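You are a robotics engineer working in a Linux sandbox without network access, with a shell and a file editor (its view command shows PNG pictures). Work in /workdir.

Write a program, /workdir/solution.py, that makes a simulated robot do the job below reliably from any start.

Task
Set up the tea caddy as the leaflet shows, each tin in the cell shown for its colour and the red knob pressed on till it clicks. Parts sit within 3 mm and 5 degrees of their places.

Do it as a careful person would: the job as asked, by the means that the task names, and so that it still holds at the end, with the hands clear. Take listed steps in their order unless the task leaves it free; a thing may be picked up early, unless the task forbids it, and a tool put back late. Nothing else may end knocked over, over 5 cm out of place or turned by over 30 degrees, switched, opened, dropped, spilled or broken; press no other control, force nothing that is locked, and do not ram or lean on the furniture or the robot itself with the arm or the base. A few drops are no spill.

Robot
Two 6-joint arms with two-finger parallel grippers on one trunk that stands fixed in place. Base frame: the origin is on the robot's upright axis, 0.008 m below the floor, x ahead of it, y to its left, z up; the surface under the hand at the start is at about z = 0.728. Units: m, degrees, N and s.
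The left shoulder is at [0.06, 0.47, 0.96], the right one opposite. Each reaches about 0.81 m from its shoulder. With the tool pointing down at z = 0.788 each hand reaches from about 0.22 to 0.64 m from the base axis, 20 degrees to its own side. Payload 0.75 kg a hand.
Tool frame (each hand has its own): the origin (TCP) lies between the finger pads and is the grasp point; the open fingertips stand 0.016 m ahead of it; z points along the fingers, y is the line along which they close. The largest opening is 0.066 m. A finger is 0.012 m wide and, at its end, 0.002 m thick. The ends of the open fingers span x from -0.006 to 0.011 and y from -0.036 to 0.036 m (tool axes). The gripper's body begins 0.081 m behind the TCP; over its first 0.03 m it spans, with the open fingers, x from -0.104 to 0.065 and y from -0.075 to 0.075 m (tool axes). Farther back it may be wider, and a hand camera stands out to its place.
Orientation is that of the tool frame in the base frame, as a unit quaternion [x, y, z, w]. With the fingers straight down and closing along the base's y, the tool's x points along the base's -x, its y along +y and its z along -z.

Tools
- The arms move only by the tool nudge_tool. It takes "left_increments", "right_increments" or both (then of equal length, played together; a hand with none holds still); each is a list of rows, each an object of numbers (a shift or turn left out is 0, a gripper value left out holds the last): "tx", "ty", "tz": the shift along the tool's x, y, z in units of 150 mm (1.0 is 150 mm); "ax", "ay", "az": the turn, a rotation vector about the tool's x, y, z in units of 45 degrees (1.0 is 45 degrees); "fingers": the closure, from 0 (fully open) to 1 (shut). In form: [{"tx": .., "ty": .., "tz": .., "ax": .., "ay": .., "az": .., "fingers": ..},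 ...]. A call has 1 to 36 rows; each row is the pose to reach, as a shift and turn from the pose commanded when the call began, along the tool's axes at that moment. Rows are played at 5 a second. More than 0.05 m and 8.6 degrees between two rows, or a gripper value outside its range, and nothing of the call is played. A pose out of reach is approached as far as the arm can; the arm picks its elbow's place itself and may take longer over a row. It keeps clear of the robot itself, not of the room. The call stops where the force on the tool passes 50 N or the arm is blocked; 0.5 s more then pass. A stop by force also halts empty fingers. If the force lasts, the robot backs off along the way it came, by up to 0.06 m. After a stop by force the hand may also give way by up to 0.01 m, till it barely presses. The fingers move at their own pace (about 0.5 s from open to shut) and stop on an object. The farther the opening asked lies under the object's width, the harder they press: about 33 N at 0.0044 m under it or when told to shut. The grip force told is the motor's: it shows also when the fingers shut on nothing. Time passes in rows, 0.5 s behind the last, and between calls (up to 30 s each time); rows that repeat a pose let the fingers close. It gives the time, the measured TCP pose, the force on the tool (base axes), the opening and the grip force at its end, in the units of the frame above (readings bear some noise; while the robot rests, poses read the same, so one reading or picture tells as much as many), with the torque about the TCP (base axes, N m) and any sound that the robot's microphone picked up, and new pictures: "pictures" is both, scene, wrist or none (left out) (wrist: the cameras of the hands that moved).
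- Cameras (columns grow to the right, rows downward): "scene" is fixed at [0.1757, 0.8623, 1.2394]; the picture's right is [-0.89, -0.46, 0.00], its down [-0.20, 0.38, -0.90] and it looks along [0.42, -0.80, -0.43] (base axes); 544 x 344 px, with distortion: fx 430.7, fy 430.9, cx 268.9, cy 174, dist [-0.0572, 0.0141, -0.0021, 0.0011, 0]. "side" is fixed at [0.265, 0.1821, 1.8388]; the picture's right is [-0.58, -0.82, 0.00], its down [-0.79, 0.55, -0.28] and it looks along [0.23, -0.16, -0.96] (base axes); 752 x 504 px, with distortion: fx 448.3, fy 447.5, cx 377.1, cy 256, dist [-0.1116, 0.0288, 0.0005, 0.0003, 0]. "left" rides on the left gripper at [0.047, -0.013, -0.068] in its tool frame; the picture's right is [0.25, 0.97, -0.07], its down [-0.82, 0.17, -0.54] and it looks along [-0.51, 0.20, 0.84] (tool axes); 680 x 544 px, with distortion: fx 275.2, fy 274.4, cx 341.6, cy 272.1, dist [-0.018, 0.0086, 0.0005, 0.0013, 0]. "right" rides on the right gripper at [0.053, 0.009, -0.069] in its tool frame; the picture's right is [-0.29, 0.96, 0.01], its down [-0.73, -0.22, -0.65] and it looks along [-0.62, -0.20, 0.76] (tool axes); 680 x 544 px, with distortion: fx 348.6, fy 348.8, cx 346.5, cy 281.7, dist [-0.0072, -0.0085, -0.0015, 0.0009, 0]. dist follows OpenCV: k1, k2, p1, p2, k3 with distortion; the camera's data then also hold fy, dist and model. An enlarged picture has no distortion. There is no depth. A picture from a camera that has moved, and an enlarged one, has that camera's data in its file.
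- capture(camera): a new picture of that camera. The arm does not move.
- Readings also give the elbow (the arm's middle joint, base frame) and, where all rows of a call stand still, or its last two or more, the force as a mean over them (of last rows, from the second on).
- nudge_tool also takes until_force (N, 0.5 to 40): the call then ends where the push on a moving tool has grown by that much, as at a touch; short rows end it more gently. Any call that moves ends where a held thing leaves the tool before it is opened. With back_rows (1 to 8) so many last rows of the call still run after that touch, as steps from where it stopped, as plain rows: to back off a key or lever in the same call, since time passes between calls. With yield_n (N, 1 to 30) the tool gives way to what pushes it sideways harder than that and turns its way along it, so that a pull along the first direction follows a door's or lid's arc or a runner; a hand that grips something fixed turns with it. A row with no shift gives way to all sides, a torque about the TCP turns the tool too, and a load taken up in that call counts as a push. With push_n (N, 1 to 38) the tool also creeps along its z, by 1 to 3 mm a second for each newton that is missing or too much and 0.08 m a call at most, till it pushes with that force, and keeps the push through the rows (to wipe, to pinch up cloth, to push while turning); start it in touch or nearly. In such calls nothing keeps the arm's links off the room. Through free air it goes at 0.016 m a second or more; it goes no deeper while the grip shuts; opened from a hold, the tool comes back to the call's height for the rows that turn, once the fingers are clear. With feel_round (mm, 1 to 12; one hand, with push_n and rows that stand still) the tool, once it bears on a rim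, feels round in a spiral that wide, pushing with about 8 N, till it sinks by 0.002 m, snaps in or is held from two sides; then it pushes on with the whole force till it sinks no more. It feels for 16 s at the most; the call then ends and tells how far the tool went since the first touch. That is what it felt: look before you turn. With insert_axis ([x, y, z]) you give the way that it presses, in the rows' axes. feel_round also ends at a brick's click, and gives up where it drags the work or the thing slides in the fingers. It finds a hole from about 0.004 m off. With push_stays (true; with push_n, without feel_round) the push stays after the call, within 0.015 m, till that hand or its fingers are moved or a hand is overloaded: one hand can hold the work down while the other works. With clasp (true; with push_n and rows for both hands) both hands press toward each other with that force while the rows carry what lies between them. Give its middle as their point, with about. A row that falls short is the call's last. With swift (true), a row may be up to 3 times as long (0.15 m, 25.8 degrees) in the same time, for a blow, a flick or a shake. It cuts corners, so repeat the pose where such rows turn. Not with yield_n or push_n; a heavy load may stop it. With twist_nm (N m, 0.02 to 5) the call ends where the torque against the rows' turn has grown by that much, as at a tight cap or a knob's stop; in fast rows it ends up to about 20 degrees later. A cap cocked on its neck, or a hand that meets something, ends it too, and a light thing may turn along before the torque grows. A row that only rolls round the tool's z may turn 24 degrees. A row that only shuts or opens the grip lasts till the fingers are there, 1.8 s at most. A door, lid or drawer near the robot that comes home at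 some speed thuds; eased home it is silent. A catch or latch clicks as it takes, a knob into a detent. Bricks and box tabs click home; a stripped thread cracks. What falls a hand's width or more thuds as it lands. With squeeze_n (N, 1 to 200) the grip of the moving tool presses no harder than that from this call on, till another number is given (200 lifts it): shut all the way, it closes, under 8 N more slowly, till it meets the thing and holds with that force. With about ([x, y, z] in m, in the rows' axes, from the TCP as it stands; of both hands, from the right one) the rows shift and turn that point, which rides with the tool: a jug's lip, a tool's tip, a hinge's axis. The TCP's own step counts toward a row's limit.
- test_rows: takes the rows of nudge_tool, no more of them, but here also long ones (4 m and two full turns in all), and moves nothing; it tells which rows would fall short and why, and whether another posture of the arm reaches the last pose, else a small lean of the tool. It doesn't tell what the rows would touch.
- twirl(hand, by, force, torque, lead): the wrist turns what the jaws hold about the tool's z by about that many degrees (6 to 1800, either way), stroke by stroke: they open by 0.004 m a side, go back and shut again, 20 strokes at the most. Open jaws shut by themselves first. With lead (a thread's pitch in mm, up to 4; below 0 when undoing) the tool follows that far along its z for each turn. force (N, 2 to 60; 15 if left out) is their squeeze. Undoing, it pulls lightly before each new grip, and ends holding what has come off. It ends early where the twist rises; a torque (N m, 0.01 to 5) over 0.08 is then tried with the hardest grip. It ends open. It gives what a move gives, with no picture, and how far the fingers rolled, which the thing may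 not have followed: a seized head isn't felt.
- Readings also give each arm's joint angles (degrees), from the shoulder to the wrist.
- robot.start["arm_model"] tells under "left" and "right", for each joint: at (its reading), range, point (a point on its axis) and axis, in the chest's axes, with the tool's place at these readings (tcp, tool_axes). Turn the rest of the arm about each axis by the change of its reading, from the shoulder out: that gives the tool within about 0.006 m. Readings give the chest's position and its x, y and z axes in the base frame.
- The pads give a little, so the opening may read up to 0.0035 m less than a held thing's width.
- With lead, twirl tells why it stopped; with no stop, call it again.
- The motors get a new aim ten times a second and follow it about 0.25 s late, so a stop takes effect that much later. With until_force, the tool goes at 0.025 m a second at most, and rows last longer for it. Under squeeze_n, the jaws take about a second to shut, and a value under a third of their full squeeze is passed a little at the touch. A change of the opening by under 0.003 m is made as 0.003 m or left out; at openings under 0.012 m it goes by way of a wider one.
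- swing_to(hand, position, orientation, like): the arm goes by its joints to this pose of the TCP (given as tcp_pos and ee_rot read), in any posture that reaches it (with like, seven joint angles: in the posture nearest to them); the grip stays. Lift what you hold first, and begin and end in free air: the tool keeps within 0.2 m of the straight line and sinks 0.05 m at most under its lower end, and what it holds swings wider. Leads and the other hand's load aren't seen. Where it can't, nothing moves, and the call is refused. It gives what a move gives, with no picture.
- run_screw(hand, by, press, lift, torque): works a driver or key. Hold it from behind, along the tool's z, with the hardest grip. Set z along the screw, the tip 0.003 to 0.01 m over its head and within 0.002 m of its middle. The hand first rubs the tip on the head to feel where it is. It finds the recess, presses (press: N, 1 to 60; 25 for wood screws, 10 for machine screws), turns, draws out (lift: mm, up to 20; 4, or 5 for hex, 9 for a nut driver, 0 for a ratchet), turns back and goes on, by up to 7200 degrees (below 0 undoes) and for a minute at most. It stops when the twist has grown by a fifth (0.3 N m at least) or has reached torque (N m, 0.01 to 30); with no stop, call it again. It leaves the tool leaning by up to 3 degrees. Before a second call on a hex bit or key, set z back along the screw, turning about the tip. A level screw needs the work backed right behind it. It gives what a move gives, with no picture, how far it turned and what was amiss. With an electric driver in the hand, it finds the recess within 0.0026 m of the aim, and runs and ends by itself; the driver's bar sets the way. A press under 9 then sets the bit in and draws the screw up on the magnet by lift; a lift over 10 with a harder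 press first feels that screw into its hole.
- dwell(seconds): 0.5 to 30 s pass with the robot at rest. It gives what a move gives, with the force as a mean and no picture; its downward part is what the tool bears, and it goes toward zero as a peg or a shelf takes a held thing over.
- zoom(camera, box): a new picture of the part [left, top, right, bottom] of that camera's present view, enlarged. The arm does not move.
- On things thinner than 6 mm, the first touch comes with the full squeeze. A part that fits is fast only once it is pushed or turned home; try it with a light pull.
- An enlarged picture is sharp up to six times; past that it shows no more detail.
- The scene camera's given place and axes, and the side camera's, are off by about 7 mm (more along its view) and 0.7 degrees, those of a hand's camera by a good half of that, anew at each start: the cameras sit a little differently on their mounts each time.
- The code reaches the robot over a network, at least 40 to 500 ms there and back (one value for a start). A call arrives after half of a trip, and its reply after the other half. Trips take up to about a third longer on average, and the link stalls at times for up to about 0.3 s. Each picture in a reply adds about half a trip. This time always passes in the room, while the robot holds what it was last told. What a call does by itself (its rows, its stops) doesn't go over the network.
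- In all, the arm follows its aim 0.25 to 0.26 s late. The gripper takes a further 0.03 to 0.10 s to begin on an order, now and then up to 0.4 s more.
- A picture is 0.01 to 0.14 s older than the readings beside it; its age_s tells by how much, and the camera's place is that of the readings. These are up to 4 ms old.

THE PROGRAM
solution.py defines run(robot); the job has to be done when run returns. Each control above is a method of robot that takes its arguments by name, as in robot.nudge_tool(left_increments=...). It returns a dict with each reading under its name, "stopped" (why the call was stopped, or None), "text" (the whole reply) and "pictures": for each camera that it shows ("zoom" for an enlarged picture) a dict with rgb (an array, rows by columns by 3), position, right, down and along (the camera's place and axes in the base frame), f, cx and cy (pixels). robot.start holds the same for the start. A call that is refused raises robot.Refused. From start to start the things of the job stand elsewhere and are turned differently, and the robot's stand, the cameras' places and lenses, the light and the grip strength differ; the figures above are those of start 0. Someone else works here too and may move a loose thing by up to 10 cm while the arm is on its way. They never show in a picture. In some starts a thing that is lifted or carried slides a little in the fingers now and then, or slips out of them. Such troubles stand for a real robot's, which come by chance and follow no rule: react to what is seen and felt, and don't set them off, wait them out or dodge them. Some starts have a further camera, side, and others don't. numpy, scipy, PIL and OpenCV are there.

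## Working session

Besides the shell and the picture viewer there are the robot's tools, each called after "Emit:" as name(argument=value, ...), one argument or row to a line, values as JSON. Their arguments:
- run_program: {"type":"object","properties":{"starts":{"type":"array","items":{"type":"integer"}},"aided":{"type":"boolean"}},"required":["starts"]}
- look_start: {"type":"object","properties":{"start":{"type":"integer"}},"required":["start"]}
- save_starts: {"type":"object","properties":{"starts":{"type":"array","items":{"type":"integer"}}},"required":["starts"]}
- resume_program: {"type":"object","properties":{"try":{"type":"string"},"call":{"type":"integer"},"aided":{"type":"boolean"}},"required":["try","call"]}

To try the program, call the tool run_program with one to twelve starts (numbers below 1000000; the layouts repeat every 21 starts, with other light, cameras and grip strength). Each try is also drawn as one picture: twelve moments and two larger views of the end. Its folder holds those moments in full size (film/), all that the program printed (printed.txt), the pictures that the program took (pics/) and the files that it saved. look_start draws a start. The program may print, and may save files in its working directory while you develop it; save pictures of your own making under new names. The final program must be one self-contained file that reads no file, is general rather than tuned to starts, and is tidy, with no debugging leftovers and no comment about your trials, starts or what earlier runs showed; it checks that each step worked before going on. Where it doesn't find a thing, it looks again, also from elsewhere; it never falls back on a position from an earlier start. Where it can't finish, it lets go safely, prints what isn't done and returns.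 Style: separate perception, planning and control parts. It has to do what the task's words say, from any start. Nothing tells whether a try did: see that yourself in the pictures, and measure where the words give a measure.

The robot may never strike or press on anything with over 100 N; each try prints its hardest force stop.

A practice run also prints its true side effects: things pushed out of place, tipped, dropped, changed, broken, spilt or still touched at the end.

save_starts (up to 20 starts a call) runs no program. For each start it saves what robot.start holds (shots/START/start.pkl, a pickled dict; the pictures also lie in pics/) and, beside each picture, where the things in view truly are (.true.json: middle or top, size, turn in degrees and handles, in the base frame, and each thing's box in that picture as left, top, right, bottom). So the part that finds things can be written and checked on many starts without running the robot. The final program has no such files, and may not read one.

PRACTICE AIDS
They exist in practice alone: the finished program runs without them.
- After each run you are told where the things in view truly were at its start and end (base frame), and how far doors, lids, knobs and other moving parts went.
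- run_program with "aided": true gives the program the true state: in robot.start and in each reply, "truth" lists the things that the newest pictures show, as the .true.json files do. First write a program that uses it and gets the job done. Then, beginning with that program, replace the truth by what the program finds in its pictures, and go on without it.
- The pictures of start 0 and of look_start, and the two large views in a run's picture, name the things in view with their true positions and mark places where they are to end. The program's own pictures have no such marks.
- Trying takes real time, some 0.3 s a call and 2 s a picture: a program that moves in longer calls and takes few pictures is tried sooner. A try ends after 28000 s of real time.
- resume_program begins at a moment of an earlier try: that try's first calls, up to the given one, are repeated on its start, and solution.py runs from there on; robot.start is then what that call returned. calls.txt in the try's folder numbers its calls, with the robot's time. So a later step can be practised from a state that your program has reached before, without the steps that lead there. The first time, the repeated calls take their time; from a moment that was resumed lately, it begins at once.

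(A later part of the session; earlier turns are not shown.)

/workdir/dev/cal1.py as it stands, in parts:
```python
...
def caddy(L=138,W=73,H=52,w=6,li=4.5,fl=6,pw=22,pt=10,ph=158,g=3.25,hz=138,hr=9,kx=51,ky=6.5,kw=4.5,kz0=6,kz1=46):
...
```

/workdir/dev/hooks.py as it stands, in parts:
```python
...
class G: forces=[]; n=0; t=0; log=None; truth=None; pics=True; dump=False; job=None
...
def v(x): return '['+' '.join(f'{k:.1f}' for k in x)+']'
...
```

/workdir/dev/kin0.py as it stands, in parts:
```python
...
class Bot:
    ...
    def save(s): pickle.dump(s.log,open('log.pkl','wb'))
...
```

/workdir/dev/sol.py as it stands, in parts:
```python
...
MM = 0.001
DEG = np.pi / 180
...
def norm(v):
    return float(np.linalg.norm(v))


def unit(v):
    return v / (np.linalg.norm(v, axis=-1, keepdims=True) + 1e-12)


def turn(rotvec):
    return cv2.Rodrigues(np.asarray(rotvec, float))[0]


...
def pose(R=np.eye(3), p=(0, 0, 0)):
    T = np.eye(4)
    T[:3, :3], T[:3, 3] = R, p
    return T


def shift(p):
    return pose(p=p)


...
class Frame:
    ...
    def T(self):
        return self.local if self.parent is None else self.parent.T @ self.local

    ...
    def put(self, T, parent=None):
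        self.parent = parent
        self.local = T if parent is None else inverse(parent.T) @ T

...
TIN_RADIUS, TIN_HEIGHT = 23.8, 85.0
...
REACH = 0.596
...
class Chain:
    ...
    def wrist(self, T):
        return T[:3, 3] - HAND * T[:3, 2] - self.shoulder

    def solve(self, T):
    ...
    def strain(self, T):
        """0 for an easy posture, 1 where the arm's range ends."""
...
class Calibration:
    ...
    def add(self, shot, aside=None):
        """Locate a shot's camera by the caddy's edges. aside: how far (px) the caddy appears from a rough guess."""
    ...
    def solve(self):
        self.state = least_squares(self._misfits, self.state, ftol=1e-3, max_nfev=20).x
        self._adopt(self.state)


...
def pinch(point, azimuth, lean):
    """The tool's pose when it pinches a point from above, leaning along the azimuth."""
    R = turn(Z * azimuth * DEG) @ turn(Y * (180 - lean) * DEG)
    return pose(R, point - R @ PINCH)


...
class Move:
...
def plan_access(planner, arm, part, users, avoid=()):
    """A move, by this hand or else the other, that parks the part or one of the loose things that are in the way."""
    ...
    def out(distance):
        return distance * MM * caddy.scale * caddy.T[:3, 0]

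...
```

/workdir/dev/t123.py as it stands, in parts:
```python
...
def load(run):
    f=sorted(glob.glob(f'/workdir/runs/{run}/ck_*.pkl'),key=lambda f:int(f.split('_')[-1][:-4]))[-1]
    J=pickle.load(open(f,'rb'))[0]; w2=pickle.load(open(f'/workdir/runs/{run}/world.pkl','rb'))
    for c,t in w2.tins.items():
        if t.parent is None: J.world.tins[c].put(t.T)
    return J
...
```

View /workdir/v/a.png

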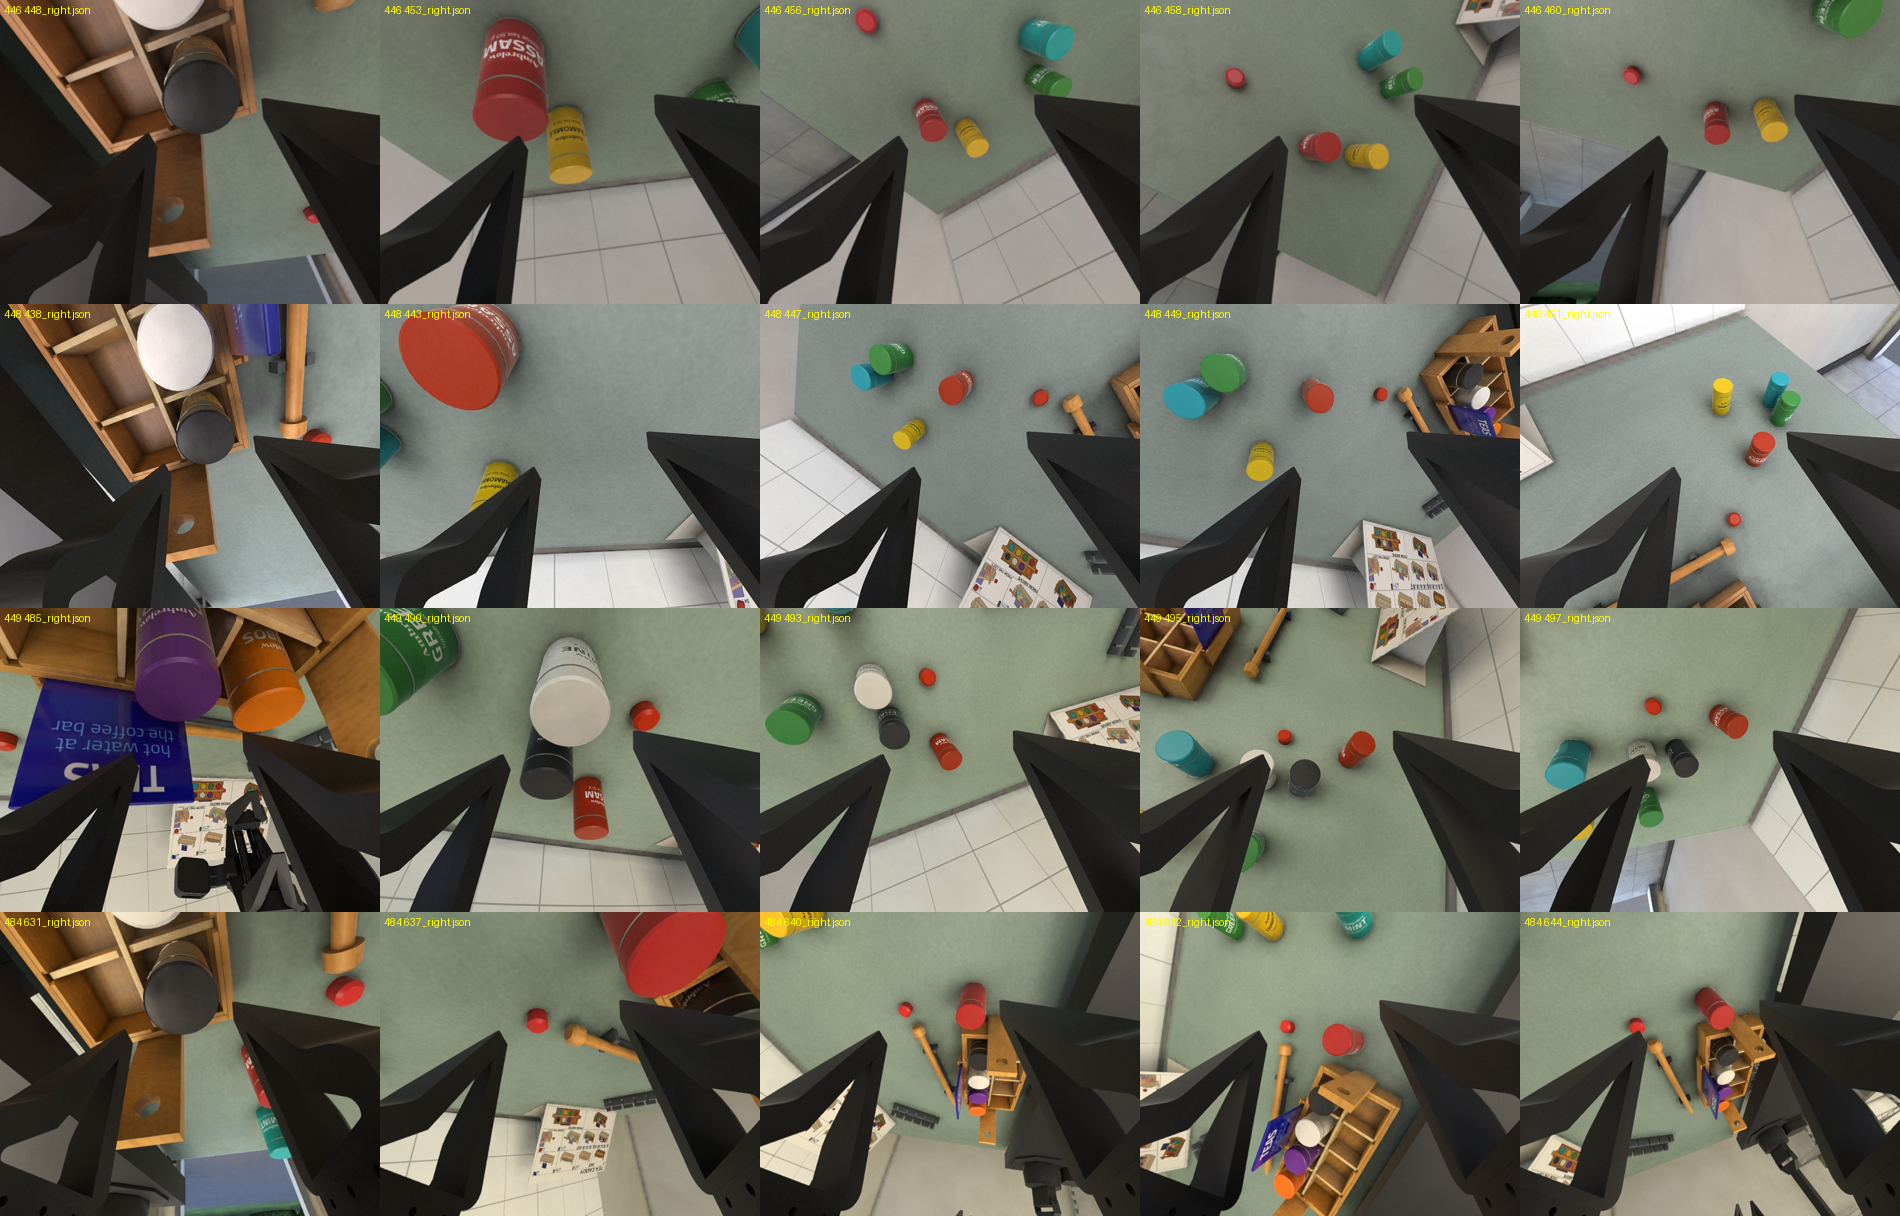

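```bash
cd /workdir && python3 - <<'EOF'
import glob,json,numpy as np,re
from PIL import Image,ImageDraw
W=Image.new('RGB',(4*400,320))
for r,(st,k) in enumerate(((452,314),(454,457))):
    L=[l.split() for l in open(f'runs/074_start{st}/calls.txt')]; n=int(L[k][0]); print(st,n,''.join(l[3][0] for l in L[k-25:k+40]))
    F=sorted(glob.glob(f'runs/074_start{st}/pics/*_right.json'),key=lambda f:int(f.split('/')[-1].split('_')[0]))
    A=sorted({int(f.split('/')[-1].split('_')[0]) for f in glob.glob(f'runs/074_start{st}/pics/*.json')})[1:]
    C=[int(l[0]) for l in L if l[3] in('capture','zoom')]; m=dict(zip(A,C))
    sel=[f for f in F if n-2<=m.get(int(f.split('/')[-1].split('_')[0]),0)][:7 if r else 4]
    for i,f in enumerate(sel):
        d=json.load(open(f)); print('  ',f.split('/')[-1],np.round(np.array(d['position'])*1000).astype(int),np.round(d['along'],2))
        if i<2: im=Image.open(f[:-4]+'png').resize((400,320)); ImageDraw.Draw(im).text((4,4),f'{st} '+f.split('/')[-1],fill='yellow'); W.paste(im,((i+2*r)*400,0))
W.save('v/a.png')
EOF
grep -n "^PINCH\|^FINGERS\|^DROOP\|^FRICTION" -A1 src/*.py | cut -c1-170; sed -n '/def plan_small/,/def lower_tin/p' src/k_job.py; grep -l "can't get at\|no grip for the [a-z]* tin" runs/*/printed.txt | tr '\n' ' '; cd dev; cat > t134.py <<'EOF'
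from hooks import *
import os
G.log=open(os.devnull,'w'); G.pics=False
def first(run): return pickle.load(open(sorted(glob.glob(f'/workdir/runs/{run}/ck_*.pkl'),key=lambda f:int(f.split('_')[-1][:-4]))[0],'rb'))[0]
if __name__=='__main__':
  for d in sorted(glob.glob('/workdir/runs/0[4-7]*')):
    s=int(d.split('start')[1])
    if s%21 in(11,4) and glob.glob(d+'/ck_*'): C=first(d.split('/')[-1]).right.chain; print(d[14:],s%21,v(C.offsets/DEG),v(C.sag/DEG))
EOF
python3 t134.py
```

```text
452 315 nnnnccznnnnnnccznnnnsnccznncnncncncnncncncnnnncncncnnnncncncnnnnc
   358_right.json [ 614 -169  864] [ 0.94  0.3  -0.18]
   361_right.json [ 573 -230 1078] [ 0.48  0.11 -0.87]
   363_right.json [ 550  -76 1078] [ 0.45 -0.45 -0.77]
   365_right.json [ 660 -328 1135] [-0.08  0.31 -0.95]
454 458 nnnnccznnnnnnccznnnnsnccznncnncncncnncnncnnncnnnnnnnsncncncnnnnnc
   503_right.json [ 626 -292  885] [ 0.8   0.09 -0.59]
   506_right.json [ 557 -316 1078] [ 0.61  0.13 -0.78]
   508_right.json [ 682 -427 1075] [ 0.05  0.46 -0.89]
   510_right.json [ 584 -158 1076] [ 0.39 -0.42 -0.82]
   514_right.json [ 719 -220  919] [ 0.15  0.19 -0.97]
   517_right.json [ 719 -222  874] [ 0.15  0.19 -0.97]
   521_right.json [ 566 -370  912] [ 0.17 -0.12 -0.98]
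src/c_parts.py:56:PINCH = np.array([3.3, 0, 14]) * MM
src/c_parts.py-57-FINGER_END = np.array([(-1.8, 0.2, 16.2), (8.4, 0.2, 16.2), (8.4, 1.9, 16.2), (-1.8, 1.9, 16.2),
--
src/c_parts.py:61:FINGERS = [Shape([FINGER_END * (1, s, 1), np.vstack([FINGER_END[4:], FINGER_ROOT]) * (1, s, 1)],
src/c_parts.py-62-                 lines=[(0, 1), (1, 2), (2, 3), (3, 0), (0, 4), (1, 5), (2, 6), (3, 7)]) for s in (-1, 1)]
--
src/i_control.py:7:FRICTION = np.array([0.24, 0.6, 0.36, 0.12, 0.04, 0.25]) * DEG   # how far a joint trails its aim
src/i_control.py:8:DROOP = np.array([0, 2.3, 1.7, 0, 0, 0]) * DEG                   # per metre of the weight's lever
src/i_control.py-9-FINEST = np.array([0.05, 0.07, 0.1, 0.1, 0, 0.15]) * DEG         # smaller corrections are left out
    def plan_small(self, arm, part, target):
        """A move for a tin or the knob; things are first stood elsewhere if that gives a better grip."""
        for bound in (20,) * 4 if part.parent else (4, 8, 12, 20, 20):
            move = plan_move(self.planner, arm, part, target, bound)
            if move:
                return move
            giver = self.hand_for(part)
            self.park(giver is not arm and plan_handover(self.planner, giver, arm, part, target)
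                      or plan_access(self.planner, giver, part, self.users_of(part)))
        raise Trouble(f"no grip for the {part.name}")

    def off_middle(self, tin, cell):
        return norm(tin.local[:3, 3] - cell[:3, 3]) if tin.parent is self.world.caddy and tin.upright else np.inf

    def stand_in(self, tin, cell):
        """Stand a tin in its cell, and take it up again while it stands too far from the middle."""
        for within in (1.3, 1.5, 1.7, 1.9, 2.2):
            if self.off_middle(tin, cell) > within * MM:
                self.lower_tin(tin, cell)
        if self.off_middle(tin, cell) > 2.6 * MM:
            raise Trouble(f"the {tin.name} stands off the middle of its cell")

    def lower_tin(self, tin, cell):
runs/027_start13/printed.txt runs/028_start8/printed.txt runs/030_start10/printed.txt runs/032_start16/printed.txt runs/042_start275/printed.txt runs/042_start281/printed.txt runs/043_start299/printed.txt runs/066_start442/printed.txt runs/068_start11/printed.txt runs/068_start4/printed.txt runs/069_start16/printed.txt runs/069_start18/printed.txt runs/069_start19/printed.txt runs/074_start452/printed.txt 041_start256 4 [0.7 0.3 -0.2 -0.6 -1.2 1.7] [0.0 0.0 -0.4 -0.3 0.2 -0.0]
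042_start277 4 [0.6 0.3 -0.3 -0.4 -1.0 1.6] [-0.0 0.1 -0.4 -1.7 -0.5 -0.0]
042_start284 11 [0.7 -0.1 -0.1 1.6 -2.9 -1.8] [0.0 0.1 -0.2 1.3 -0.2 -0.0]
043_start305 11 [0.8 -0.1 -0.1 1.5 -3.0 -1.7] [0.0 0.4 0.0 2.1 -1.3 0.0]
044_start319 4 [0.7 0.4 -0.3 -0.5 -1.0 1.8] [-0.0 -0.0 -0.3 0.9 -0.4 0.0]
045_start319 4 [0.8 0.4 -0.3 -0.5 -0.9 1.9] [0.0 -0.1 -0.6 -0.7 -1.3 0.0]
046_start319 4 [0.8 0.6 -0.2 -0.6 -1.1 2.0] [-0.0 -0.1 -0.7 1.1 -1.5 0.0]
059_start361 4 [0.8 0.6 -0.2 -0.6 -1.2 1.8] [0.0 -0.1 -0.4 1.1 -0.5 -0.0]
059_start368 11 [0.7 -0.3 -0.0 1.5 -2.8 -1.7] [-0.0 0.1 0.0 -0.6 -2.3 0.0]
063_start403 4 [0.8 0.5 -0.3 -0.6 -1.0 2.0] [-0.0 0.0 -0.7 0.2 -0.3 0.0]
063_start410 11 [0.8 -0.2 0.1 1.5 -3.0 -1.7] [-0.0 0.2 -0.2 1.7 -2.4 0.0]
064_start410 11 [0.8 -0.2 0.1 1.5 -2.8 -1.7] [-0.0 0.0 -0.5 1.4 -2.0 -0.0]
067_start11 11 [0.7 -0.1 -0.0 1.5 -2.9 -1.7] [0.0 0.2 -0.5 1.8 -1.5 0.0]
067_start4 4 [0.8 0.5 -0.2 -0.6 -1.1 1.8] [-0.0 0.0 -0.9 0.3 -1.5 0.0]
068_start11 11 [0.7 -0.2 -0.0 1.5 -2.9 -1.9] [-0.0 0.1 -0.2 1.3 -2.1 -0.0]
068_start4 4 [0.8 0.5 -0.1 -0.6 -1.2 1.7] [-0.0 -0.1 -1.0 0.5 1.0 0.0]
```

View /workdir/v/a.png

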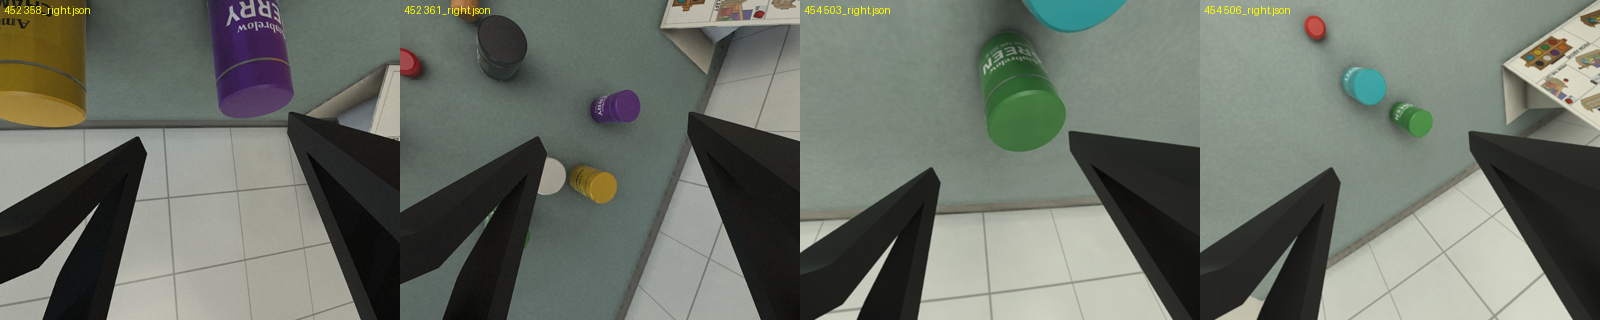

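```bash
cd /workdir && grep -h "found .* tin" runs/032_start16/log.txt | tail -2; python3 - <<'EOF'
import glob,re,numpy as np
# upright tins found again at another place: how far out
rows=[]
for f in sorted(glob.glob('/workdir/runs/0[2-7]*/log.txt')):
    first={}; seen=set(); taken=set()
    for l in open(f):
        m=re.search(r'found (\w+) tin \[([^\]]*)\] \[([^\]]*)\]',l)
        t=re.search(r'TAKE \w+ (\w+) tin',l)
        if t: taken.add(t[1])
        if m:
            p=np.array(m[2].split(),float); r=np.array(m[3].split(),float); first.setdefault(m[1],p)
            if np.linalg.norm(p-first[m[1]])>20 and m[1] not in seen|taken and abs(r[:2]).max()<5:
                seen.add(m[1]); rows.append((round(np.hypot(p[0]-60,p[1]+470)),round(np.hypot(first[m[1]][0]-60,first[m[1]][1]+470)),round(np.linalg.norm(p-first[m[1]])),f[14:-8],m[1]))
print(len(rows)); print(*sorted(rows)[::-1][:10],sep='\n')
EOF
cd dev; cat > t135.py <<'EOF'
from t134 import *
J=first('064_start410'); w=J.world; P=J.planner; R=J.right; C=R.chain; tin=w.tins['purple']; w.caddy.put(shift((.274,.016,w.table))@pose(turn(-Z*np.pi/2))); w.tins['orange'].lost=True
top=TIN_HEIGHT*MM*tin.scale; u=unit(np.array([.728,-.092,0])-C.shoulder*(1,1,0)); print(C.shoulder,w.table,tin.scale)
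def at(r): tin.put(shift(C.shoulder*(1,1,0)+r*u+w.table*Z))
if __name__=='__main__':
  for r in np.arange(.735,.78,.005):
    at(r); out=[]
    for P.variety in (0,3):
        try: m=plan_access(P,R,tin,[R]); out.append('%s %.1f'%(m.part.name,m.cost))
        except Trouble: out.append('-')
    print('%.0f'%(r/MM),out)
  for depth in (18,12.6,9,6):
    row=[]
    for most in (1,1.18,1.25):
        best=(0,)
        for lean in range(45,95,2):
            for az in (0,5,10,15,20):
                g=pose(turn(Z*(np.arctan2(u[1],u[0])+az*DEG)))
                for sg in (1,-1):
                    lo,hi=.6,.85
                    for _ in range(10):
                        r=(lo+hi)/2; at(r); A=tin.T@g@pinch((top-depth*MM)*Z,0 if sg>0 else 180,sg*lean); q=C.solve(A)-C.offsets
                        if norm(C.wrist(A))<REACH+(most-1)*.03 and q[1]<(67+12*(most-1))*DEG: lo=r
                        else: hi=r
                    at(lo); A=tin.T@g@pinch((top-depth*MM)*Z,0 if sg>0 else 180,sg*lean)
                    if max(C.strain(A),C.strain(shift(.045*Z)@A))<most+.005: best=max(best,(round(lo/MM,1),lean*sg,az))
        row.append(best)
    print(depth,row)
EOF
python3 t135.py
```

```text
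34 54s   found black tin [378.8 -438.3 718.0] [-0.0 -0.0 0.0]
283 416s   found orange tin [784.7 -113.8 716.3] [0.0 -0.0 0.0]
27
(808, 715, 93, '032_start16', 'orange')
(717, 695, 84, '033_start124', 'red')
(705, 675, 57, '042_start279', 'black')
(693, 696, 52, '044_start334', 'red')
(661, 715, 58, '039_start247', 'orange')
(660, 589, 72, '044_start316', 'purple')
(641, 584, 60, '064_start394', 'red')
(640, 632, 65, '033_start111', 'orange')
(630, 596, 69, '064_start397', 'purple')
(623, 564, 85, '032_start2', 'red')
[ 0.1 -0.5  1. ] 0.7203295496312347 1.0520869088914468
735 ['purple tin 2.5', 'purple tin 3.0']
740 ['purple tin 2.6', 'purple tin 3.5']
745 ['purple tin 3.3', 'purple tin 3.9']
750 ['purple tin 7.4', 'purple tin 4.1']
755 ['purple tin 7.3', 'purple tin 4.3']
760 ['purple tin 7.4', 'purple tin 4.1']
765 ['-', 'purple tin 8.8']
770 ['-', '-']
775 ['-', '-']
780 ['-', '-']
18 [(753.8, 65, 10), (763.1, -59, 5), (765.8, 61, 5)]
12.6 [(757.2, -57, 5), (765.3, -59, 5), (768.7, -61, 5)]
9 [(758.7, -57, 5), (766.7, 61, 5), (770.2, 61, 0)]
6 [(759.9, -57, 5), (768.0, 61, 5), (771.4, -61, 5)]
```

```bash
cd /workdir && cmp solution.py bak/solution_074.py && echo same && wc -l src/*.py && cat dev/m074.py && ls runs | tail -15
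```

```text
same
   127 src/a_geometry.py
   174 src/b_shapes.py
    72 src/c_parts.py
   104 src/d_kinematics.py
    95 src/d_world.py
   245 src/e_vision.py
   439 src/f_finding.py
   102 src/g_calibration.py
   131 src/g_tracking.py
   616 src/h_planning.py
   216 src/i_control.py
   309 src/j_skills.py
   554 src/k_job.py
  3184 total
import numpy as np
# caddy, 3 shorts, long, card, assam, green, chamomile, mint, rooibos, berry, jasmine, chai, handle, knob (x y in mm)
D={446:"289 22 284 -43 283 22 284 88 283 23 360 21 252 121 251 56 251 -9 251 -76 316 120 316 56 317 -11 317 -76 283 19 283 182",
447:"288 22 283 -41 283 22 281 85 282 21 356 23 250 115 251 53 253 -9 253 -74 313 116 313 53 315 -8 315 -71 282 19 279 175",
448:"277 18 272 -42 272 18 272 78 272 18 340 18 241 108 242 48 242 -12 242 -73 302 108 303 48 302 -13 302 -73 271 15 271 166",
449:"305 22 299 -45 299 22 300 88 300 21 375 21 268 121 267 55 267 -11 265 -77 334 121 332 55 332 -11 333 -78 299 19 300 185",
450:"278 20 271 -49 272 20 273 88 271 19 352 17 240 122 238 55 238 -14 237 -83 307 121 308 54 307 -15 305 -84 271 16 273 187",
451:"278 21 271 -43 272 21 273 84 272 21 347 19 241 115 241 52 241 -9 239 -74 304 115 304 52 304 -11 303 -75 271 17 274 176",
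453:"287 21 279 -49 280 21 281 90 280 21 363 18 247 127 248 57 246 -14 245 -82 318 124 318 54 315 -13 314 -85 280 17 282 191",
454:"296 18 289 -47 290 18 290 84 290 19 367 18 259 117 259 52 258 -14 257 -81 324 116 323 51 323 -15 321 -81 289 15 290 179",
461:"282 21 278 -41 277 21 276 82 277 21 349 22 245 113 246 51 248 -9 248 -73 307 113 309 53 308 -10 308 -71 276 17 274 172",
466:"299 23 293 -45 293 23 293 91 293 23 372 22 260 126 260 57 260 -11 260 -80 327 125 328 55 329 -10 327 -80 293 19 293 190",
484:"289 19 282 -50 283 19 285 88 283 19 364 18 251 123 249 54 249 -15 248 -84 319 122 318 53 318 -16 317 -84 282 15 285 188"}
for k,s in D.items():
    P=np.array(s.split(),float).reshape(-1,2); o=P[1:5].mean(0); sc=(P[3,1]-P[1,1])/130
    A=np.vstack([P[1:5],P[14:]+(0.4,0)]); a=np.polyfit(A[:,1],A[:,0],1)[0]
    L=(P-o)@np.array([[1,a],[-a,1]])
    cells=np.array([(x,y) for x in(-32.5,32.5) for y in (97.5,32.5,-32.5,-97.5)])*sc
    e=np.linalg.norm(L[6:14]-cells,axis=1)
    print(k,'scale %.3f'%sc,'tins',np.round(e,1),'card',np.round(L[5]-(76*sc,0),1),'handle y %.1f'%L[14,1],'knob %.1f'%(L[15,1]-L[14,1]-162.5*sc))
071_start444
071_start445
071_start463
074_start446
074_start447
074_start448
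074_start449
074_start450
074_start451
074_start452
074_start453
074_start454
074_start461
074_start466
074_start484
```

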